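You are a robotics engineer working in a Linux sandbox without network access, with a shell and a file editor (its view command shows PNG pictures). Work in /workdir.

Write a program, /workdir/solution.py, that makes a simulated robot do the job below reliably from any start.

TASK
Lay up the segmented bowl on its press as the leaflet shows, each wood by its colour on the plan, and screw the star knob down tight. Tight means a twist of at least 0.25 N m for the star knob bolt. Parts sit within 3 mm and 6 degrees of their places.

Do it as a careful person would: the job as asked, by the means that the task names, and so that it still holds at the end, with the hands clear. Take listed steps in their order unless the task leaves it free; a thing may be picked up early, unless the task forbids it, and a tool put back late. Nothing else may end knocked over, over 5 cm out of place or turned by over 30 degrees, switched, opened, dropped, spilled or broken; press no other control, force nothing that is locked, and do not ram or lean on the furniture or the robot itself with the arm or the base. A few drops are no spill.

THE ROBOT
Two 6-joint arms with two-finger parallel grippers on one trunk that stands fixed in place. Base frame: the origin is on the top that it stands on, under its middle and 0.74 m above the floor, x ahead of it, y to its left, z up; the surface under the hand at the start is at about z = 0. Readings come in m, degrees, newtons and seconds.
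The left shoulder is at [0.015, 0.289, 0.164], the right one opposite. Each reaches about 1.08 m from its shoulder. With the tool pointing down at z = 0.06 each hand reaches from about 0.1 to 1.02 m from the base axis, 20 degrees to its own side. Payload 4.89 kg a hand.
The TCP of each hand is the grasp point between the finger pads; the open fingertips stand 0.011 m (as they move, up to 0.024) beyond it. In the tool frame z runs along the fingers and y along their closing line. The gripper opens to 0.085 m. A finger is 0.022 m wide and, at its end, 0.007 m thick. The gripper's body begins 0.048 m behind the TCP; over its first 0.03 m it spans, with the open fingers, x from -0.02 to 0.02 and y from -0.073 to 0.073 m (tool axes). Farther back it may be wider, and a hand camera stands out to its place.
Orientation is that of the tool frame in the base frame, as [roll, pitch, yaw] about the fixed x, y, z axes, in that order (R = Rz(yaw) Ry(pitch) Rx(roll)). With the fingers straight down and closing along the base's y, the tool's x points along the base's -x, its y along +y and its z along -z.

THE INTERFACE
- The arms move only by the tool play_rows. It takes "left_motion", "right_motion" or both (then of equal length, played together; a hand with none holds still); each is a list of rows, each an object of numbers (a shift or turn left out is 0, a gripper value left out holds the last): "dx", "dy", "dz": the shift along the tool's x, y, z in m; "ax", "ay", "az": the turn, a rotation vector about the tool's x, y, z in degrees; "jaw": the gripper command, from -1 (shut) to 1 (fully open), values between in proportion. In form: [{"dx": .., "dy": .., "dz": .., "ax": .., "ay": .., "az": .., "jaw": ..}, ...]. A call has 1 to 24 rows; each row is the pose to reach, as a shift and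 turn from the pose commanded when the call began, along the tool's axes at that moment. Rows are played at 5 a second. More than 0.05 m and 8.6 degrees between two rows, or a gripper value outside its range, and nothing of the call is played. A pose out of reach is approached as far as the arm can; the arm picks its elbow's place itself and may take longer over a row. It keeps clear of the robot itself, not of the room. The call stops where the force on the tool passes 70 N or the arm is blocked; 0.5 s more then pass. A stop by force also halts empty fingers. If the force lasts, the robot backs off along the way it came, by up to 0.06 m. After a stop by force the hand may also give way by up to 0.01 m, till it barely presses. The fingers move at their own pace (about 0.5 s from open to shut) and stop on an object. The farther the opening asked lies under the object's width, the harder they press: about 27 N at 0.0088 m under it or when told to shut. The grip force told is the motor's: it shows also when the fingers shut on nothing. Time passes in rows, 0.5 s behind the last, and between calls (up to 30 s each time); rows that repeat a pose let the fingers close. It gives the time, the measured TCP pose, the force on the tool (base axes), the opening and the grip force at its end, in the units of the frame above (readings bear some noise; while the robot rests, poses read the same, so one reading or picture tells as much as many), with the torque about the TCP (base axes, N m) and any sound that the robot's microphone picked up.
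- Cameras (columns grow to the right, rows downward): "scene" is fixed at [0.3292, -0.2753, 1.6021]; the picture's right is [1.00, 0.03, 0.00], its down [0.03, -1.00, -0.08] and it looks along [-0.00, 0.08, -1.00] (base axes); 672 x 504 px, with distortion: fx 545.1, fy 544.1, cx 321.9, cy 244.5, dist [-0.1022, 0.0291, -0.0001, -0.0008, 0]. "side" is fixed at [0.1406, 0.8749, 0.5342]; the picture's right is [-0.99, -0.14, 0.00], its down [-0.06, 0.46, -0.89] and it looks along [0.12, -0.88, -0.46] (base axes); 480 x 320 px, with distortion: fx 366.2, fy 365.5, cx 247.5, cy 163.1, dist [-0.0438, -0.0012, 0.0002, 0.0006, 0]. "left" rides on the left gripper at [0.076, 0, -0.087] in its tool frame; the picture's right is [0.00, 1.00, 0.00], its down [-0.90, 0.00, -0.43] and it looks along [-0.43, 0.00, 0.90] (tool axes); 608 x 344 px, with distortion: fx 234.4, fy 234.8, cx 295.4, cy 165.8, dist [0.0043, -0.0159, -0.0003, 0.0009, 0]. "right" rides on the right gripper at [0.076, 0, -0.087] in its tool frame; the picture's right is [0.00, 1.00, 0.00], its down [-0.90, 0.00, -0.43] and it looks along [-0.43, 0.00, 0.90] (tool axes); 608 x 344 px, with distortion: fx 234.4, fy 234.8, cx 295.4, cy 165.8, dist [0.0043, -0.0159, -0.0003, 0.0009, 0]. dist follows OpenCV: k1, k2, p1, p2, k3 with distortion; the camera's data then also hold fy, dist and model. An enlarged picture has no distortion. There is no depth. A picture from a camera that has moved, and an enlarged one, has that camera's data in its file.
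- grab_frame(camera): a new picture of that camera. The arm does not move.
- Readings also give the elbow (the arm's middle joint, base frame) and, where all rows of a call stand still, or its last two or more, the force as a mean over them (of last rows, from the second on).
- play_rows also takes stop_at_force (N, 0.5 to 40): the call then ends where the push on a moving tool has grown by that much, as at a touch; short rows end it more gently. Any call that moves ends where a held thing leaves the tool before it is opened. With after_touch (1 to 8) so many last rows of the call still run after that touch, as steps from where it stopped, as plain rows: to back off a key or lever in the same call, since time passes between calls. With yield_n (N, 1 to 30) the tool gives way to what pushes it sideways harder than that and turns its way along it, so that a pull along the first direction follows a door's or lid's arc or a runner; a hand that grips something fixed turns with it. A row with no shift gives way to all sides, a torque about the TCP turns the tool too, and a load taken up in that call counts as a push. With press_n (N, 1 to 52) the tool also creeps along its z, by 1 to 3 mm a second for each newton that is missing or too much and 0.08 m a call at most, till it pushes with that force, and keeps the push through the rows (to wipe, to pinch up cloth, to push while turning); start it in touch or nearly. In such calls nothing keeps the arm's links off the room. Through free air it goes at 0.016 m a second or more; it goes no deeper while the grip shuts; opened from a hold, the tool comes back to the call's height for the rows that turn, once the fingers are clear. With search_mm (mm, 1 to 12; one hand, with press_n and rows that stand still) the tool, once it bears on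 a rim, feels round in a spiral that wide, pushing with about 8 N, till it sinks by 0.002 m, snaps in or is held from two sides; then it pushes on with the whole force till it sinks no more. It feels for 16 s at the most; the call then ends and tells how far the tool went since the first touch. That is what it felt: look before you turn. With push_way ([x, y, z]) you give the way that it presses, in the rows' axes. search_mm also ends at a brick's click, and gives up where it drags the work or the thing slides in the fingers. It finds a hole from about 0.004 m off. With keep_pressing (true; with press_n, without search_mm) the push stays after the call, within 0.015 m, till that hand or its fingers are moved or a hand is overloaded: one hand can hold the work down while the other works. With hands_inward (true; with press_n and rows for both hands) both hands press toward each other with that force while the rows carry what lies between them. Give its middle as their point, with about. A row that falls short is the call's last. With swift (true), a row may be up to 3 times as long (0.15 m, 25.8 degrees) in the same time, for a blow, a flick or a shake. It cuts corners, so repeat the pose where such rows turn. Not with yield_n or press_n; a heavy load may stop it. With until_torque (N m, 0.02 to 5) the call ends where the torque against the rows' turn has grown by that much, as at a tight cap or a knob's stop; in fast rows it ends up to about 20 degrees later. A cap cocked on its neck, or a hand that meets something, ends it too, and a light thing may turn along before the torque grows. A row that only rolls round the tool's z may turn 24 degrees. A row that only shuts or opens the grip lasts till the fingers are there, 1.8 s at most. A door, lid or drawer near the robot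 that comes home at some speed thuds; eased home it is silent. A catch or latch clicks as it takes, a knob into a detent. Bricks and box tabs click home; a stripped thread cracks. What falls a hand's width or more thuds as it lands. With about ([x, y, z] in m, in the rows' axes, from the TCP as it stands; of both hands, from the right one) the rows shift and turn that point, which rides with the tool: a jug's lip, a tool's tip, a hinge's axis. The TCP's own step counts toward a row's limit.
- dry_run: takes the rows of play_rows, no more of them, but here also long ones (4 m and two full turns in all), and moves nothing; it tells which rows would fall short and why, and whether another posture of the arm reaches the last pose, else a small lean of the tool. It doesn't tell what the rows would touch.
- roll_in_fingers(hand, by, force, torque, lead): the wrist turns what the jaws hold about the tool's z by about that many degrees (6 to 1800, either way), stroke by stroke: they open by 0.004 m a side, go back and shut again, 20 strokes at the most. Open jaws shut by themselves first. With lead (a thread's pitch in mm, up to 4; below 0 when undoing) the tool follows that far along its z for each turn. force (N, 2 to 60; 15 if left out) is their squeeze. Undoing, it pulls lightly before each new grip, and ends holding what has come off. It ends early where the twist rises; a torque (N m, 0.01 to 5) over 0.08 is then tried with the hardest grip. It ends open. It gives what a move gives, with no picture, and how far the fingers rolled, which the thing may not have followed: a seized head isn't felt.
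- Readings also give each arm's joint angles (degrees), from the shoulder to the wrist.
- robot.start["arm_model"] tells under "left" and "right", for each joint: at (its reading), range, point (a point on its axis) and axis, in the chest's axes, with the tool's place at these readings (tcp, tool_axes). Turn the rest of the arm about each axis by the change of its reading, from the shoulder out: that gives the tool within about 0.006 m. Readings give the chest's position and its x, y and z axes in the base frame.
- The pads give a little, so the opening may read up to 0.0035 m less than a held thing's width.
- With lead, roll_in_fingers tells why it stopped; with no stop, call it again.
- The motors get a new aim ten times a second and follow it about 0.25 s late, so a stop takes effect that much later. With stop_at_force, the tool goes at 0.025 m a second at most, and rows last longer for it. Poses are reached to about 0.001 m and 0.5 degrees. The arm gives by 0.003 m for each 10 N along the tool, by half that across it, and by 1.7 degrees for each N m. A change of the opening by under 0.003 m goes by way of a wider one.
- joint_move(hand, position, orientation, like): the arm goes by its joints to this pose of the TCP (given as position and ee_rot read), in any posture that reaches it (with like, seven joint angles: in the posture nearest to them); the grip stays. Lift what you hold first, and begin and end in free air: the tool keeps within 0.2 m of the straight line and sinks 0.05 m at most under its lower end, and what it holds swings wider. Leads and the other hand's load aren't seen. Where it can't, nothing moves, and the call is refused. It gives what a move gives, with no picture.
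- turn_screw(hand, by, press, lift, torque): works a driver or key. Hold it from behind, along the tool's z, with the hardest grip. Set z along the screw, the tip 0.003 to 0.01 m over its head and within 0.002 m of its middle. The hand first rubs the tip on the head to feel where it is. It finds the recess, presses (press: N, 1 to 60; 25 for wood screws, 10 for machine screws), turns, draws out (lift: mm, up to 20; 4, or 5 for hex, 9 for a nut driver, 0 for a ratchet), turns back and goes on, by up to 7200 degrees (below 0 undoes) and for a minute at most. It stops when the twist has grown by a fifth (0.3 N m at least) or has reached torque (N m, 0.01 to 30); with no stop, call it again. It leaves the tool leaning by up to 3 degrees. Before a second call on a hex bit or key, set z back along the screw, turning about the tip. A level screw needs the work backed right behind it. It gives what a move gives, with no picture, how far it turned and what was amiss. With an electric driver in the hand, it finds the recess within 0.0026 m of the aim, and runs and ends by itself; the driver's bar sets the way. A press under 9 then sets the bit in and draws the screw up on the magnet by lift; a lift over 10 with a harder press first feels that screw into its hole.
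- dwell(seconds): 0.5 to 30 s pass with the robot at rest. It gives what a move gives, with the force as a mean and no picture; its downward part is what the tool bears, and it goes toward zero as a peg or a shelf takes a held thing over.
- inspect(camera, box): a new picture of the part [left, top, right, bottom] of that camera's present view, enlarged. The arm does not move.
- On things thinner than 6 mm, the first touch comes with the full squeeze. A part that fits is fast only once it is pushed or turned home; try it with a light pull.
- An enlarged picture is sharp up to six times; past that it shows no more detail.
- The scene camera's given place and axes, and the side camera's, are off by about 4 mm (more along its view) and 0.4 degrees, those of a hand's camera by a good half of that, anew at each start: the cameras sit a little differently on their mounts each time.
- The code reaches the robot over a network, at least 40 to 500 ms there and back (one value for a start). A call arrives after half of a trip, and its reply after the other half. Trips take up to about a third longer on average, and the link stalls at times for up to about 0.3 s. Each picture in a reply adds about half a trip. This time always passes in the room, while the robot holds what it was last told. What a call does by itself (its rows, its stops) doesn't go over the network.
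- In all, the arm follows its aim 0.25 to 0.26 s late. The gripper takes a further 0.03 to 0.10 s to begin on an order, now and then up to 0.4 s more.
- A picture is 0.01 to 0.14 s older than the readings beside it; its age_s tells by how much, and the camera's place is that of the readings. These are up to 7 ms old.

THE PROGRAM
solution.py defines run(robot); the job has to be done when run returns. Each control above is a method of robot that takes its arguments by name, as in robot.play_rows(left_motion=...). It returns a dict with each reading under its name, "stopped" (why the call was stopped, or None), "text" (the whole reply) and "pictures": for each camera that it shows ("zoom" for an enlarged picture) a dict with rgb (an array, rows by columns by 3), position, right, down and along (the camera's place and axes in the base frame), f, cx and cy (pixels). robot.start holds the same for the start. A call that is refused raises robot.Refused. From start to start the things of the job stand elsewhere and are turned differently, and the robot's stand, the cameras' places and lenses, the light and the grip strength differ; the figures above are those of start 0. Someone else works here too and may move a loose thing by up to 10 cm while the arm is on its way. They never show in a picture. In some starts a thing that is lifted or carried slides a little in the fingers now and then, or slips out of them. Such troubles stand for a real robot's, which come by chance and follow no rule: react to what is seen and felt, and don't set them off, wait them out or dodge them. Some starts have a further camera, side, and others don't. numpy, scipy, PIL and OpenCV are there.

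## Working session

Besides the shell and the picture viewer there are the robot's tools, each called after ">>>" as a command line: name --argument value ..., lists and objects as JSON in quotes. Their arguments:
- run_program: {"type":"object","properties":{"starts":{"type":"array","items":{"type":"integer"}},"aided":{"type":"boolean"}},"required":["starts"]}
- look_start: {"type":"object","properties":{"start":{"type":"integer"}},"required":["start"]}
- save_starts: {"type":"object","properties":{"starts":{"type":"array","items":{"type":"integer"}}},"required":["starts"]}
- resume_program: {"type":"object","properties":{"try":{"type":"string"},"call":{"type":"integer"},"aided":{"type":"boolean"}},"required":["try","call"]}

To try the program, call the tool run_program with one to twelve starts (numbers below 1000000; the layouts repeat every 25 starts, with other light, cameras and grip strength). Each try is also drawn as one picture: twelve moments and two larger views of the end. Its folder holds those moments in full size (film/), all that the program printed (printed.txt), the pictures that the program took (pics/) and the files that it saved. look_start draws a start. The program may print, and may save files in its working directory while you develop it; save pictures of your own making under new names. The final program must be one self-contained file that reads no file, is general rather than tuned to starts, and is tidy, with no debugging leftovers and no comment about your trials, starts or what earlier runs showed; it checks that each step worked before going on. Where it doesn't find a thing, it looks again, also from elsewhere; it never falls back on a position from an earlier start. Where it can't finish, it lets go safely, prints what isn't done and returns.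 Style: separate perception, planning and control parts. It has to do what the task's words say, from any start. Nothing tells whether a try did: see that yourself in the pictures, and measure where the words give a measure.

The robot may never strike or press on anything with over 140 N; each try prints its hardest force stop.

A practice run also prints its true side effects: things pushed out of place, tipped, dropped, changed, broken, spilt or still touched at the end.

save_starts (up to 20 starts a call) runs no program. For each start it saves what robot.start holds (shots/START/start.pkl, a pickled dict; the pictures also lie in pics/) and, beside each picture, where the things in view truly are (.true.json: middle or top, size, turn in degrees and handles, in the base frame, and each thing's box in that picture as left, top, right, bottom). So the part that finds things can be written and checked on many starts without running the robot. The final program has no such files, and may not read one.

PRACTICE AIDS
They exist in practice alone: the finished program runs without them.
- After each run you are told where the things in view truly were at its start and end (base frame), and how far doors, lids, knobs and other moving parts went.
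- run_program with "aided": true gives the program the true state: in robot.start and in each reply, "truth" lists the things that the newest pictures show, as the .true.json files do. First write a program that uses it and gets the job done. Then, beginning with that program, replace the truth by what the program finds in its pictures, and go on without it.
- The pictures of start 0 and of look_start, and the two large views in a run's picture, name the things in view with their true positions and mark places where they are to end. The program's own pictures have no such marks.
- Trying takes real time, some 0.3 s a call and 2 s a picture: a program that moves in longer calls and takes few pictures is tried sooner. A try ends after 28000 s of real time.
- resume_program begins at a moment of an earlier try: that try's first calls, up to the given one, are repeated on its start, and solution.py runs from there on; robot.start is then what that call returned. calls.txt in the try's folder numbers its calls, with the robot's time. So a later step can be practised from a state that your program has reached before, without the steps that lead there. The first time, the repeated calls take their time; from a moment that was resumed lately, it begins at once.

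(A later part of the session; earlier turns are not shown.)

View /workdir/dev/b.png

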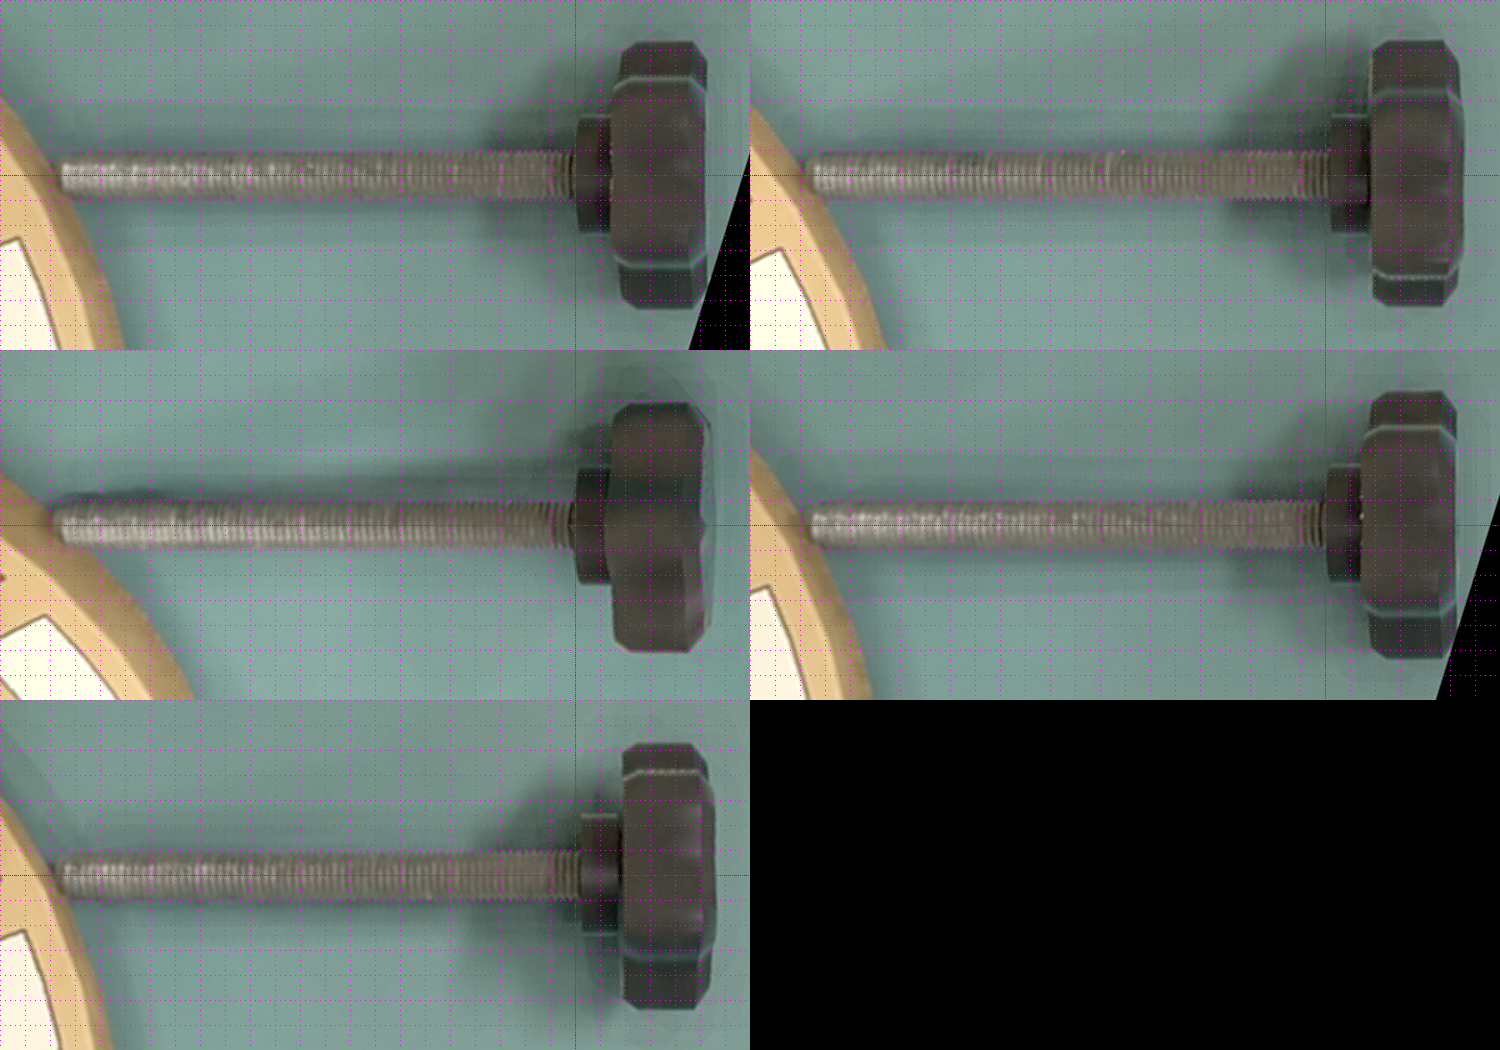

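```bash
cd /workdir; ls; ls src dev runs; wc -l src/*; cat src/00_geometry.py src/10_models.py
```

```text
dev
pics
runs
shots
solution.py
src
start0
dev:
S.py
V.py
_built.py
a.png
b.png
ba.py
build.py
c.png
cal1.pkl
cal2.pkl
d.png
e1.py
e2.py
e3.py
g1.py
g2.py
geo.py
kin0.py
lay.py
lc.png
lib0.py
lr.png
m0.png
m1.png
m1.py
m2.png
m2.py
m3.png
m3.py
m4.py
m5.py
mont.py
sb.png
sc.png
sheet.py
t0.py
t_survey.py
v1.py
v2.py

runs:
002_start1
003_start1
004_start1
005_start1
006_start1
007_start1
008_start1
009_start0
009_start10
009_start11
009_start12
009_start15
009_start19
009_start2
009_start3
009_start4
009_start5
009_start7
009_start9

src:
00_geometry.py
10_models.py
20_picture.py
21_edges.py
30_kinematics.py
31_space.py
40_control.py
  145 src/00_geometry.py
  184 src/10_models.py
   71 src/20_picture.py
  187 src/21_edges.py
   81 src/30_kinematics.py
  113 src/31_space.py
  148 src/40_control.py
  929 total
"""Lay up the segmented bowl on its press and screw the star knob down tight.

The order is the leaflet's: short cream, short brown, long red and long cream segments, each
at a field of its colour on the plan, then rim ring, pressure plate, washer and bolt.

The file has six parts: geometry, models, perception, planning, control and the job.
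Lengths are in millimetres, angles in degrees and poses are 4 x 4 matrices; only the class
Link speaks to the robot, in the robot's units.
"""

import itertools
import math
from dataclasses import dataclass, field

import cv2
import numpy as np
from scipy.optimize import least_squares, minimize
from scipy.spatial.transform import Rotation


class Trouble(Exception):
    """A step did not work; the caller looks again and retries, or gives up."""


# ======================================================================================
# Geometry
# ======================================================================================

UP = np.array([0.0, 0.0, 1.0])


def unit(vectors):
    vectors = np.asarray(vectors, float)
    return vectors / np.maximum(np.linalg.norm(vectors, axis=-1, keepdims=True), 1e-12)


def length(vectors):
    return np.linalg.norm(vectors, axis=-1)


def heading(degrees):
    """Level unit vectors that point the given ways."""
    angle = np.radians(degrees)
    return np.stack([np.cos(angle), np.sin(angle), np.zeros_like(angle)], -1)


def bearing(vector):
    return math.degrees(math.atan2(vector[1], vector[0]))


def frame(position, rotation=np.eye(3)):
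    pose = np.eye(4)
    pose[:3, :3], pose[:3, 3] = rotation, position
    return pose


def shift(x=0.0, y=0.0, z=0.0):
    return frame((x, y, z))


def turn(axis, degrees):
    cos, sin = math.cos(math.radians(degrees)), math.sin(math.radians(degrees))
    i, j = {"x": (1, 2), "y": (2, 0), "z": (0, 1)}[axis]
    pose = np.eye(4)
    pose[i, i], pose[i, j], pose[j, i], pose[j, j] = cos, -sin, sin, cos
    return pose


def flat(x, y, z=0.0, yaw=0.0):
    return shift(x, y, z) @ turn("z", yaw)


def inverse(pose):
    return frame(-pose[:3, :3].T @ pose[:3, 3], pose[:3, :3].T)


def carry(pose, points):
    return np.asarray(points, float) @ pose[:3, :3].T + pose[:3, 3]


def to_twist(pose):
    """A pose as six numbers: its shift and its rotation vector."""
    return np.r_[pose[:3, 3], np.degrees(Rotation.from_matrix(pose[:3, :3]).as_rotvec())]


def from_twist(twist):
    return frame(twist[:3], cv2.Rodrigues(np.radians(np.asarray(twist[3:], float)))[0])


def apart(first, second):
    """How far two poses lie apart, and by what angle."""
    cos = (np.sum(first[:3, :3] * second[:3, :3]) - 1) / 2
    return length(first[:3, 3] - second[:3, 3]), math.degrees(math.acos(np.clip(cos, -1, 1)))


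def lean(pose):
    """The angle between a pose's z axis and the vertical."""
    return math.degrees(math.acos(np.clip(pose[2, 2], -1, 1)))


def straight(start, end, step, swing):
    """Poses along the straight way from start (left out) to end."""
    twist = to_twist(inverse(start) @ end)
    count = max(1, math.ceil(length(twist[:3]) / step), math.ceil(length(twist[3:]) / swing))
    return [start @ from_twist(twist * k / count) for k in range(1, count + 1)]


def spaced(start, end, count):
    return np.linspace(np.asarray(start, float), np.asarray(end, float), count)


DOWN = turn("y", 180)


class Solid:
    """A convex prism, a cylinder or a tube that stands along the z axis of its pose."""

    def __init__(self, bottom, top, radius=0.0, bore=0.0, outline=None, pose=np.eye(4)):
        self.bottom, self.top, self.radius, self.bore = bottom, top, radius, bore
        self.pose, self.back = pose, inverse(pose)
        self.outline = None if outline is None else np.asarray(outline, float)
        rim = radius * heading(np.arange(0, 360, 15))[:, :2] if outline is None else self.outline
        sides = np.roll(rim, -1, 0) - rim
        self.normals = unit(np.c_[sides[:, 1], -sides[:, 0]])
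        self.offsets = np.sum(self.normals * rim, 1)
        self.corners = carry(pose, [(x, y, z) for z in (bottom, top) for x, y in rim])

    def distance(self, points):
        """The signed distance from its surface."""
        local = carry(self.back, points)
        if self.outline is None:
            radial = np.hypot(local[..., 0], local[..., 1])
            across = radial - self.radius
            if self.bore:
                across = np.maximum(across, self.bore - radial)
        else:
            across = np.max(local[..., :2] @ self.normals.T - self.offsets, -1)
        along = np.maximum(self.bottom - local[..., 2], local[..., 2] - self.top)
        outside = np.hypot(np.maximum(across, 0), np.maximum(along, 0))
        return outside + np.minimum(np.maximum(across, along), 0)


def box(x_range, y_range, z_range, pose=np.eye(4)):
    (x0, x1), (y0, y1) = x_range, y_range
    return Solid(*z_range, outline=[(x0, y0), (x1, y0), (x1, y1), (x0, y1)], pose=pose)


# ======================================================================================
# Models: the parts, the fixtures and the hand
# ======================================================================================

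PLAN_HEIGHT, DISC_HEIGHT, PRESS_RADIUS = 18.0, 30.0, 126.0
INNER_FIELDS, OUTER_FIELDS = (77.0, 99.0), (102.0, 119.5)
SEGMENT_HEIGHT, DOWEL_HEIGHT, DOWEL_RADIUS = 22.0, 9.0, 3.0
SHORT_RADIUS, LONG_RADIUS = 58.0, 70.0
RING_HEIGHT, RING_BORE, RING_RADIUS, RING_HOLES = 12.0, 63.0, 93.0, 78.0
SPIGOT_HEIGHT, PLATE_TOP, RECESS_FLOOR, BOSS_TOP = 5.0, 15.0, 31.0, 35.0
WASHER_HEIGHT = 12.0
SHAFT_LENGTH, COLLAR_HEIGHT, KNOB_TOP, KNOB_RADIUS, THREAD_PITCH = 104.0, 8.0, 26.0, 26.0, 1.5
FULL_OPENING = 85.0


def circle(centre, radius, count, start=0.0, end=360.0):
    """Points of a level circle, each with its tangent."""
    angles = start + (np.arange(count) + 0.5) / count * (end - start)
    return np.c_[np.asarray(centre, float) + radius * heading(angles), heading(angles + 90)]


def line(start, end, spacing=3.0):
    """Points of a straight edge, each with its tangent."""
    start, end = np.asarray(start, float), np.asarray(end, float)
    count = max(2, round(length(end - start) / spacing))
    points = spaced(start, end, count + 2)[1:-1]
    return np.c_[points, np.tile(unit(end - start), (count, 1))]


def fingertip(opening):
    """How far the fingertips stand beyond the TCP."""
    return np.interp(opening, [0, 28, 45, 60, 85], [24.0, 23.7, 21.9, 19.0, 10.6])


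@dataclass(eq=False)
class Grip:
    """A way to hold a part. An exact grip lines the part up well enough to fit it."""
    tool: np.ndarray
    width: float
    cost: float
    exact: bool


def grips_round(axes, width, depths, cost=0.0, exact=lambda angle: False, angles=range(0, 360, 15)):
    """Grips that close along the y axis of axes and come from all round it, at angle 0 from +z."""
    return [Grip(axes @ turn("y", angle) @ DOWN @ turn("z", flip) @ shift(z=depth - fingertip(width)),
                 width, cost + 0.3 * rank, exact(angle))
            for angle in angles for flip in (0, 180) for rank, depth in enumerate(depths)]


@dataclass(eq=False)
class Shape:
    """What is known of a kind of thing, in its own frame.

    edges holds points with tangents; rods holds (x, y, bottom, top, radius) of upright round
    pieces, whose outline depends on the view; rests are the poses in which it lies on the table.
    """
    name: str
    colour: str
    solids: list
    edges: np.ndarray = field(default_factory=lambda: np.zeros((0, 6)))
    rods: list = field(default_factory=list)
    grips: list = field(default_factory=list)
    rests: list = field(default_factory=lambda: [np.eye(4)])
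    round: bool = False

    def __post_init__(self):
        self.corners = np.vstack([solid.corners for solid in self.solids])
        self.centre = (self.corners.min(0) + self.corners.max(0)) / 2
        self.reach = length(self.corners - self.centre).max()
        axes = [spaced((x, y, bottom), (x, y, top), 12) for x, y, bottom, top, _ in self.rods]
        self.skin = np.vstack([self.corners, self.edges[::2, :3], *axes])


@dataclass(eq=False)
class Thing:
    shape: Shape
    pose: np.ndarray
    seated: bool = False

    @property
    def centre(self):
        return carry(self.pose, self.shape.centre)

    def distance(self, points):
        local = carry(inverse(self.pose), points)
        return np.min([solid.distance(local) for solid in self.shape.solids], 0)


def segment_shape(name, colour, outer, inner, width, hole, dowels):
    top, half = SEGMENT_HEIGHT, width / 2
    outline = [(-inner / 2, -half), (inner / 2, -half), (outer / 2, half), (-outer / 2, half)]
    solids = [Solid(0, top, outline=outline)]
    solids += [Solid(top, top + DOWEL_HEIGHT, DOWEL_RADIUS, pose=shift(x, y)) for x, y in dowels]
    edges = []
    for first, second in zip(outline, outline[1:] + outline[:1]):
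        edges += [line((*first, z), (*second, z)) for z in (0, top)] + [line((*first, 0), (*first, top))]
    edges += [circle((side * hole[0], hole[1], z), hole[2], 14) for side in (-1, 1) for z in (0, top)]
    rods = [(x, y, top + 1, top + DOWEL_HEIGHT - 2, DOWEL_RADIUS) for x, y in dowels]
    grips = grips_round(shift(z=top / 2), width, (6, 2, -2), exact=lambda angle: angle == 0)
    grips += grips_round(flat(0, half - 5, top / 2, 90), outer, (6, 2), cost=2.0)
    return Shape(name, colour, solids, np.vstack(edges), rods, grips)


def round_grips(width, tip_height, radius=0.0):
    """Grips from above on a round part, through its middle or on its band at a radius."""
    return [grip for yaw in range(0, 360 if radius else 180, 15)
            for grip in grips_round(turn("z", yaw) @ shift(0, radius, tip_height), width, (0,), angles=(0,),
                                    exact=lambda angle: True)]


def ring_shape():
    holes = RING_HOLES * heading(np.arange(0, 360, 90)) + RING_HEIGHT * UP
    edges = [circle((0, 0, RING_HEIGHT), RING_BORE + 1.5, 60), circle((0, 0, RING_HEIGHT - 1), RING_RADIUS, 90)]
    edges += [circle(hole, 3.55, 20) for hole in holes]
    grips = round_grips(RING_RADIUS - RING_BORE, 2.5, (RING_RADIUS + RING_BORE) / 2)
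    return Shape("rim ring", "brown", [Solid(0, RING_HEIGHT, RING_RADIUS, RING_BORE)], np.vstack(edges), grips=grips)


def plate_shape():
    solids = [Solid(SPIGOT_HEIGHT, PLATE_TOP, 85), Solid(PLATE_TOP, BOSS_TOP, 25, 16), Solid(0, RECESS_FLOOR, 25, 5.7),
              Solid(0, SPIGOT_HEIGHT, 62)]
    edges = [circle((0, 0, PLATE_TOP - 0.5), 85, 90), circle((0, 0, BOSS_TOP - 0.5), 24.7, 40),
             circle((0, 0, BOSS_TOP - 0.5), 16.5, 40), circle((0, 0, RECESS_FLOOR - 1), 5.9, 20)]
    return Shape("pressure plate", "tan", solids, np.vstack(edges), grips=round_grips(50, PLATE_TOP + 3), round=True)


def washer_shape():
    edges = [circle((0, 0, WASHER_HEIGHT - 0.5), 14.7, 48), circle((0, 0, WASHER_HEIGHT), 7.3, 24)]
    grips = round_grips(30, BOSS_TOP - RECESS_FLOOR + 1)
    for yaw in range(0, 180, 30):
        grips += grips_round(flat(0, 0, WASHER_HEIGHT / 2, yaw), 30, (2, -2), 2.0, angles=(-45, -30, -15, 15, 30, 45))
    return Shape("washer", "steel", [Solid(0, WASHER_HEIGHT, 15, 5.7)], np.vstack(edges), grips=grips, round=True)


def bolt_shape():
    solids = [Solid(-SHAFT_LENGTH, 0, 5), Solid(0, COLLAR_HEIGHT, 11.5), Solid(COLLAR_HEIGHT, KNOB_TOP, KNOB_RADIUS - 1)]
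    edges = [circle((0, 0, -SHAFT_LENGTH), 4, 16), circle((0, 0, 0), 11.5, 24)]
    edges += [circle((0, 0, z), 21.5, 36) for z in (COLLAR_HEIGHT, KNOB_TOP)]
    rods = [(0, 0, -SHAFT_LENGTH + 2, -2, 4.8), (0, 0, 1, COLLAR_HEIGHT - 1, 11.5)]
    grips = grips_round(shift(z=(COLLAR_HEIGHT + KNOB_TOP) / 2), 50, (12, 7),
                        exact=lambda angle: min(angle, 360 - angle) <= 75)
    lying = shift(z=20.5) @ turn("y", 81)
    return Shape("star knob bolt", "black", solids, np.vstack(edges), rods, grips, [lying], round=True)


def leaflet_shape():
    """A sloping sheet on a stand; its frame lies in the middle of its lower edge."""
    slope = turn("y", 29)
    return Shape("leaflet", "paper", [box((0, 6), (-212, 212), (0, 306), slope), box((60, 190), (-212, 212), (0, 100))])


SHORT_DOWELS = [(-12.68, 5.75), (12.68, 5.75)]
SHORT_CREAM = segment_shape("short cream segment", "cream", 58.85, 35.5, 28, (8.45, -4.67, 3.35), SHORT_DOWELS)
SHORT_BROWN = segment_shape("short brown segment", "brown", 58.85, 35.5, 28, (8.45, -4.67, 3.35), SHORT_DOWELS)
LONG_RED = segment_shape("long red segment", "red", 69.3, 44.5, 30, (12.68, -6.25, 3.5), [(0, 8)])
LONG_CREAM = segment_shape("long cream segment", "cream", 69.3, 44.5, 30, (12.68, -6.25, 3.5), [])
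SEGMENTS = (SHORT_CREAM, SHORT_BROWN, LONG_RED, LONG_CREAM)
RING, PLATE, WASHER, BOLT, LEAFLET = ring_shape(), plate_shape(), washer_shape(), bolt_shape(), leaflet_shape()
PRESS = Shape("press", "tan", [Solid(0, PLAN_HEIGHT, PRESS_RADIUS), Solid(PLAN_HEIGHT, DISC_HEIGHT, 68),
                               Solid(DISC_HEIGHT, DISC_HEIGHT + DOWEL_HEIGHT, 57, 51)], round=True)
VASE = Shape("vase", "tan", [Solid(0, 40, 39), Solid(40, 75, 31), Solid(75, 112, 21)], round=True)
MAST = Shape("mast", "black", [Solid(0, 32, 52), Solid(0, 120, 28), box((-130, 74), (-27, 27), (82, 113)),
                               Solid(0, 650, 22, pose=shift(z=110) @ turn("y", -14)),
                               box((-260, -70), (-100, 100), (700, 900))])
ARM_BASE = Shape("arm base", "black", [Solid(0, 100, 75), Solid(100, 230, 60)])
ROOM = Shape("wall and next benches", "paper", [box((850, 1000), (-1500, 1500), (0, 1500)),
                                                box((-100, 850), (800, 1500), (0, 150)),
                                                box((-100, 850), (-1500, -900), (0, 150))])

CAMERA_MOUNT = frame((75.8, 0.1, -87.0), (turn("y", -25.5) @ turn("z", 90))[:3, :3])


def hand_balls(opening):
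    """The gripper with its camera as rows of (x, y, z, radius) in the tool frame; fingers first."""
    tip, half = fingertip(opening), opening / 2
    finger = [(x, half + 3.5, tip - 3.5, 3.5) for x in (-7.5, 0, 7.5)]
    finger += [(x, half + 6.5, tip - back, 6.5) for x in (-5, 5) for back in (11, 20, 29)]
    finger += [(x, half + 13, tip - 40, 10) for x in (-5, 5)] + [(x, half + 22, tip - 52, 11) for x in (-9, 9)]
    finger += [(x, half / 2 + 37, tip / 2 - 70, 13) for x in (-6, 6)] + [(0, half / 4 + 42, -80, 19)]
    body = [(0, 0, -100, 40), (0, 0, -130, 40), (83, 0, -97, 23), (55, 0, -112, 20), (-47, 0, -98, 17)]
    return np.array([(x, side * y, z, radius) for side in (-1, 1) for x, y, z, radius in finger] + body)
```

```bash
cd /workdir; cat src/20_picture.py src/21_edges.py
```

```text
# ======================================================================================
# Perception
# ======================================================================================

class Picture:
    """A picture without distortion; its pose has x to the right, y downward and z along the view."""

    def __init__(self, rgb, pose, focal, centre):
        self.rgb, self.pose, self.focal, self.centre = rgb, pose, focal, np.asarray(centre, float)
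        self.size = np.array(rgb.shape[1::-1])
        self._smooth = None

    @classmethod
    def from_reply(cls, data):
        left, _, right = np.linalg.svd(np.array([data["right"], data["down"], data["along"]], float).T)
        pose = frame(1000 * np.asarray(data["position"], float), left @ right)
        return cls(np.asarray(data["rgb"]), pose, float(data["f"]), (data["cx"], data["cy"]))

    def placed(self, pose):
        return Picture(self.rgb, pose, self.focal, self.centre)

    @property
    def eye(self):
        return self.pose[:3, 3]

    @property
    def smooth(self):
        if self._smooth is None:
            self._smooth = cv2.GaussianBlur(self.rgb.astype(np.float32), (0, 0), 0.7)
        return self._smooth

    def project(self, points):
        local = (points - self.eye) @ self.pose[:3, :3]
        return self.centre + self.focal * local[..., :2] / np.maximum(local[..., 2:], 1.0)

    def on_level(self, pixels, height):
        """The points at a height that pixels show."""
        pixels = (np.asarray(pixels, float) - self.centre) / self.focal
        rays = np.concatenate([pixels, np.ones_like(pixels[..., :1])], -1) @ self.pose[:3, :3].T
        return self.eye + rays * (height - self.eye[2]) / rays[..., 2:]

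    def holds(self, pixels, border=0.0):
        return np.all((pixels >= border) & (pixels <= self.size - 1 - border), -1)

    def pixels_per_mm(self, point):
        return self.focal / max((point - self.eye) @ self.pose[:3, 2], 1.0)

    def frame_round(self, points, border):
        """The box [left, top, right, bottom] in this view that holds the points with a border."""
        pixels, border = self.project(points), border * self.pixels_per_mm(np.mean(points, 0))
        low = np.clip(pixels.min(0) - border, 0, self.size - 60)
        return np.r_[low, np.clip(pixels.max(0) + border, low + 60, self.size)]


def top_view(pictures, x_range, y_range, scale):
    """Pictures from one place, redrawn as one view straight down, scale pixels to the mm of table.

    What none of them shows is black.
    """
    eye = pictures[0].eye
    size = int((x_range[1] - x_range[0]) * scale), int((y_range[1] - y_range[0]) * scale)
    view = Picture(np.zeros((size[1], size[0], 3), np.uint8), frame(eye, np.diag([1.0, -1, -1])), scale * eye[2],
                   (scale * (eye[0] - x_range[0]), scale * (y_range[1] - eye[1])))
    points = view.on_level(np.dstack(np.meshgrid(np.arange(size[0]), np.arange(size[1]))), 0.0)
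    for picture in pictures:
        pixels = picture.project(points).astype(np.float32)
        shown = picture.holds(pixels, 2)
        view.rgb[shown] = np.maximum(cv2.remap(picture.rgb, pixels, None, cv2.INTER_LINEAR)[shown], 1)
    return view


def outline(thing, eye):
    """A thing's edges as seen from a place: points with tangents, in its own frame."""
    eye, edges = carry(inverse(thing.pose), eye), [thing.shape.edges]
    for x, y, bottom, top, radius in thing.shape.rods:
        towards = eye[:2] - (x, y)
        if length(towards) > 1.5 * radius:
            for side in (-1, 1):
                way = bearing(towards) + side * math.degrees(math.acos(radius / length(towards)))
                foot = (x, y, 0) + radius * heading(way)
                edges.append(line(foot + bottom * UP, foot + top * UP, 2.0))
    return np.vstack(edges)


def in_sight(points, eye, things, balls):
    """Which points neither things nor the robot's balls hide from the eye."""
    rays = unit(eye - points)
    steps = points[:, None] + rays[:, None] * np.array([1, 2, 3.5, 6, 9, 13, 18, 24, 31, 40, 52, 68, 90])[:, None]
    seen = np.ones(len(points), bool)
    for thing in things:
        near = length(steps - thing.centre) < thing.shape.reach
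        if near.any():
            seen[np.nonzero(near)[0][thing.distance(steps[near]) < -0.12]] = False
    offsets = balls[None, :, :3] - points[:, None]
    along = np.sum(offsets * rays[:, None], -1)
    between = (along > 0) & (along < length(eye - points)[:, None] - balls[:, 3])
    return seen & ~np.any(between & (np.sum(offsets**2, -1) - along**2 < balls[:, 3] ** 2), 1)


def find_edges(picture, pose, edges, reach, contrast=None):
    """Looks across each model edge, up to reach pixels to either side, for the edge in the picture.

    contrast gives, for each point, the change of colour expected towards the left of its tangent.
    Returns the pixels found, the directions looked along, and where there was an edge.
    """
    pixels = picture.project(carry(pose, edges[:, :3]))
    ahead = picture.project(carry(pose, edges[:, :3] + 0.2 * edges[:, 3:])) - pixels
    along = unit(ahead)
    across = np.c_[along[:, 1], -along[:, 0]]
    offsets = np.arange(-math.ceil(reach) - 1.5, math.ceil(reach) + 1.6, 0.5)
    profile = 0
    for aside in (-1.5, 0, 1.5):
        where = pixels[:, None] + offsets[:, None] * across[:, None] + aside * along[:, None]
        profile += cv2.remap(picture.smooth, where.astype(np.float32), None, cv2.INTER_CUBIC,
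                             borderMode=cv2.BORDER_REPLICATE) / 3
    change, offsets = (profile[:, 4:] - profile[:, :-4]) / 2, offsets[2:-2]
    if contrast is None:
        strength = length(change - 0.6 * change.mean(-1, keepdims=True))
    else:
        strength = np.sum(change * contrast[:, None], -1)
    rows = np.arange(len(edges))
    peaks = (strength[:, 1:-1] >= strength[:, :-2]) & (strength[:, 1:-1] >= strength[:, 2:])
    best = 1 + np.argmax(peaks * strength[:, 1:-1] * np.exp(-(offsets[1:-1] / reach) ** 2), 1)
    before, peak, after = (strength[rows, best + k] for k in (-1, 0, 1))
    found = offsets[best] + 0.25 * (before - after) / np.minimum(before - 2 * peak + after, -1e-6)
    good = peaks[rows, best - 1] & (peak > 0.6 + 0.012 * profile.mean((1, 2)))
    return pixels + np.where(good, found, 0)[:, None] * across, across, good


def rightly_matched(model, found, across, scale):
    """Which edges found in a picture lie nearer to their own model edge than to one beside it."""
    aside = np.sum((model[None] - model[:, None]) * across[:, None], -1)
    error = np.sum((found - model) * across, 1)[:, None]
    ahead = np.sqrt(np.maximum(length(model[None] - model[:, None]) ** 2 - aside**2, 0))
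    rival = (np.abs(across @ across.T) > 0.95) & (ahead < 3 * scale) & (np.abs(aside) > 0.3 * scale + 0.15 * ahead)
    return ~np.any(rival & (np.abs(error - aside) < np.abs(error)), 1)


def solve(misfit, start, spread):
    """The values, near zero as spread says, that make a misfit in pixels small; outliers count little."""
    free = np.flatnonzero(spread)

    def expand(scaled):
        values = np.zeros(len(spread))
        values[free] = scaled * spread[free]
        return values

    def robust(scaled):
        errors = misfit(expand(scaled))
        return np.r_[errors * np.sqrt(np.log1p(errors**2) / np.maximum(errors**2, 1e-12)), 2 * scaled]

    return expand(least_squares(robust, start[free] / spread[free], method="lm", xtol=1e-4, ftol=1e-5).x)


def refine(thing, views, spread, reaches, others=(), axes=None):
    """Fits a thing's edges to views, each a picture with the robot's balls at that moment.

    spread says how far the pose may be off along and about axes (the thing's own if none are
    given); reaches are the search widths of the rounds, in mm. Returns the thing at its fitted
    pose, and the share of its edges in sight that the pictures bear out.
    """
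    axes = thing.pose @ shift(*thing.shape.centre) if axes is None else axes
    held, values, spread = inverse(axes) @ thing.pose, np.zeros(6), np.array(spread, float)

    def pose_for(twist):
        return axes @ from_twist(twist) @ held

    def errors(twist):
        pose = pose_for(twist)
        return np.concatenate([np.sum((picture.project(carry(pose, points)) - pixels) * across, 1)
                               for picture, points, pixels, across, _ in matches])

    for reach in reaches:
        trial, matches, count = Thing(thing.shape, pose_for(values)), [], 0
        for picture, balls in views:
            edges, scale = outline(trial, picture.eye), picture.pixels_per_mm(trial.centre)
            points = carry(trial.pose, edges[:, :3])
            edges = edges[picture.holds(picture.project(points), 4) & in_sight(points, picture.eye, [trial, *others], balls)]
            if len(edges):
                pixels, across, good = find_edges(picture, trial.pose, edges, max(1.5, reach * scale))
                own = rightly_matched(picture.project(carry(trial.pose, edges[:, :3])), pixels, across, scale)
                good &= own
                matches.append((picture, edges[good, :3], pixels[good], across[good], max(0.8, 0.45 * scale)))
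                count += own.sum()
        if sum(len(match[1]) for match in matches) < 12:
            return thing, 0.0
        values = solve(errors, values, spread)
    limits = np.concatenate([np.full(len(match[1]), match[4]) for match in matches])
    support = np.sum(np.abs(errors(values)) < limits) / max(count, 0.2 * len(thing.shape.edges))
    return Thing(thing.shape, pose_for(values), thing.seated), support


@dataclass
class Plan:
    """The plan on the press. Its frame has a cream inner field at 0 degrees; red_at is -22.5 or 22.5."""
    pose: np.ndarray
    red_at: float

    def seats(self, shape):
        """The four places for a kind of segment, in the plan's frame."""
        first = {SHORT_CREAM: 0.0, SHORT_BROWN: 45.0, LONG_RED: self.red_at, LONG_CREAM: -self.red_at}[shape]
        radius, height = SHORT_RADIUS, DISC_HEIGHT
        if shape in (LONG_RED, LONG_CREAM):
            radius, height = LONG_RADIUS, DISC_HEIGHT + SEGMENT_HEIGHT
        return [turn("z", first + 90 * k - 90) @ shift(0, radius, height) for k in range(4)]

    def edges(self):
        """The borders of the fields, each run with the field on its left, and the contrast there."""
        edges, contrast = [], []
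        for (inner, outer), middles in ((INNER_FIELDS, (0, 45)), (OUTER_FIELDS, (-self.red_at, self.red_at))):
            for (cream, middle), k in itertools.product(zip((True, False), middles), range(4)):
                grown = -0.7 if cream else 0.0
                low, high = middle + 90 * k - 20.16, middle + 90 * k + 20.16
                centre = PLAN_HEIGHT * UP
                sides = [centre + np.outer(ends, heading(way)) + grown * heading(way + aside)
                         for ends, way, aside in (((inner, outer), low, -90), ((outer, inner), high, 90))]
                border = np.vstack([circle(centre, outer + grown, 12, low + 1, high - 1),
                                    circle(centre, inner - grown, 12, low + 1, high - 1) * (1, 1, 1, -1, -1, -1),
                                    *(line(*side) for side in sides)])
                edges.append(border)
                contrast += [(0, 0, 1) if cream else (0, -1, 0)] * len(border)
        edges = np.vstack(edges)
        outside_disc = length(edges[:, :2]) > 80
        return edges[outside_disc], np.array(contrast, float)[outside_disc]


def fit_plan(plan, views, things, camera_spread, reaches):
    """Fits the plan to views, and with it the error of the camera's mounting.

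    Returns the plan, that error, and the share of the fields' borders that the pictures bear out.
    """
    edges, contrast = plan.edges()
    spread = np.r_[20, 20, 1.5 * any(camera_spread), 0, 0, 10, camera_spread]
    values = np.zeros(12)

    def errors(trial):
        pose, error = plan.pose @ from_twist(trial[:6]), from_twist(trial[6:])
        return np.concatenate([np.sum((picture.placed(picture.pose @ error).project(carry(pose, points)) - pixels)
                                      * across, 1) for picture, points, pixels, across in matches])

    for reach in reaches:
        pose, matches, count = plan.pose @ from_twist(values[:6]), [], 0
        for picture, balls in views:
            moved = picture.placed(picture.pose @ from_twist(values[6:]))
            points = carry(pose, edges[:, :3])
            seen = moved.holds(moved.project(points), 6) & in_sight(points, moved.eye, things, balls)
            if seen.any():
                width = max(2.0, reach * moved.pixels_per_mm(pose[:3, 3]))
                pixels, across, good = find_edges(moved, pose, edges[seen], width, contrast[seen])
                matches.append((picture, edges[seen][good, :3], pixels[good], across[good]))
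                count += seen.sum()
        if sum(len(match[1]) for match in matches) < 60:
            return plan, np.eye(4), 0.0
        values = solve(errors, values, spread)
    support = np.sum(np.abs(errors(values)) < 1) / count
    return Plan(plan.pose @ from_twist(values[:6]), plan.red_at), from_twist(values[6:]), support
```

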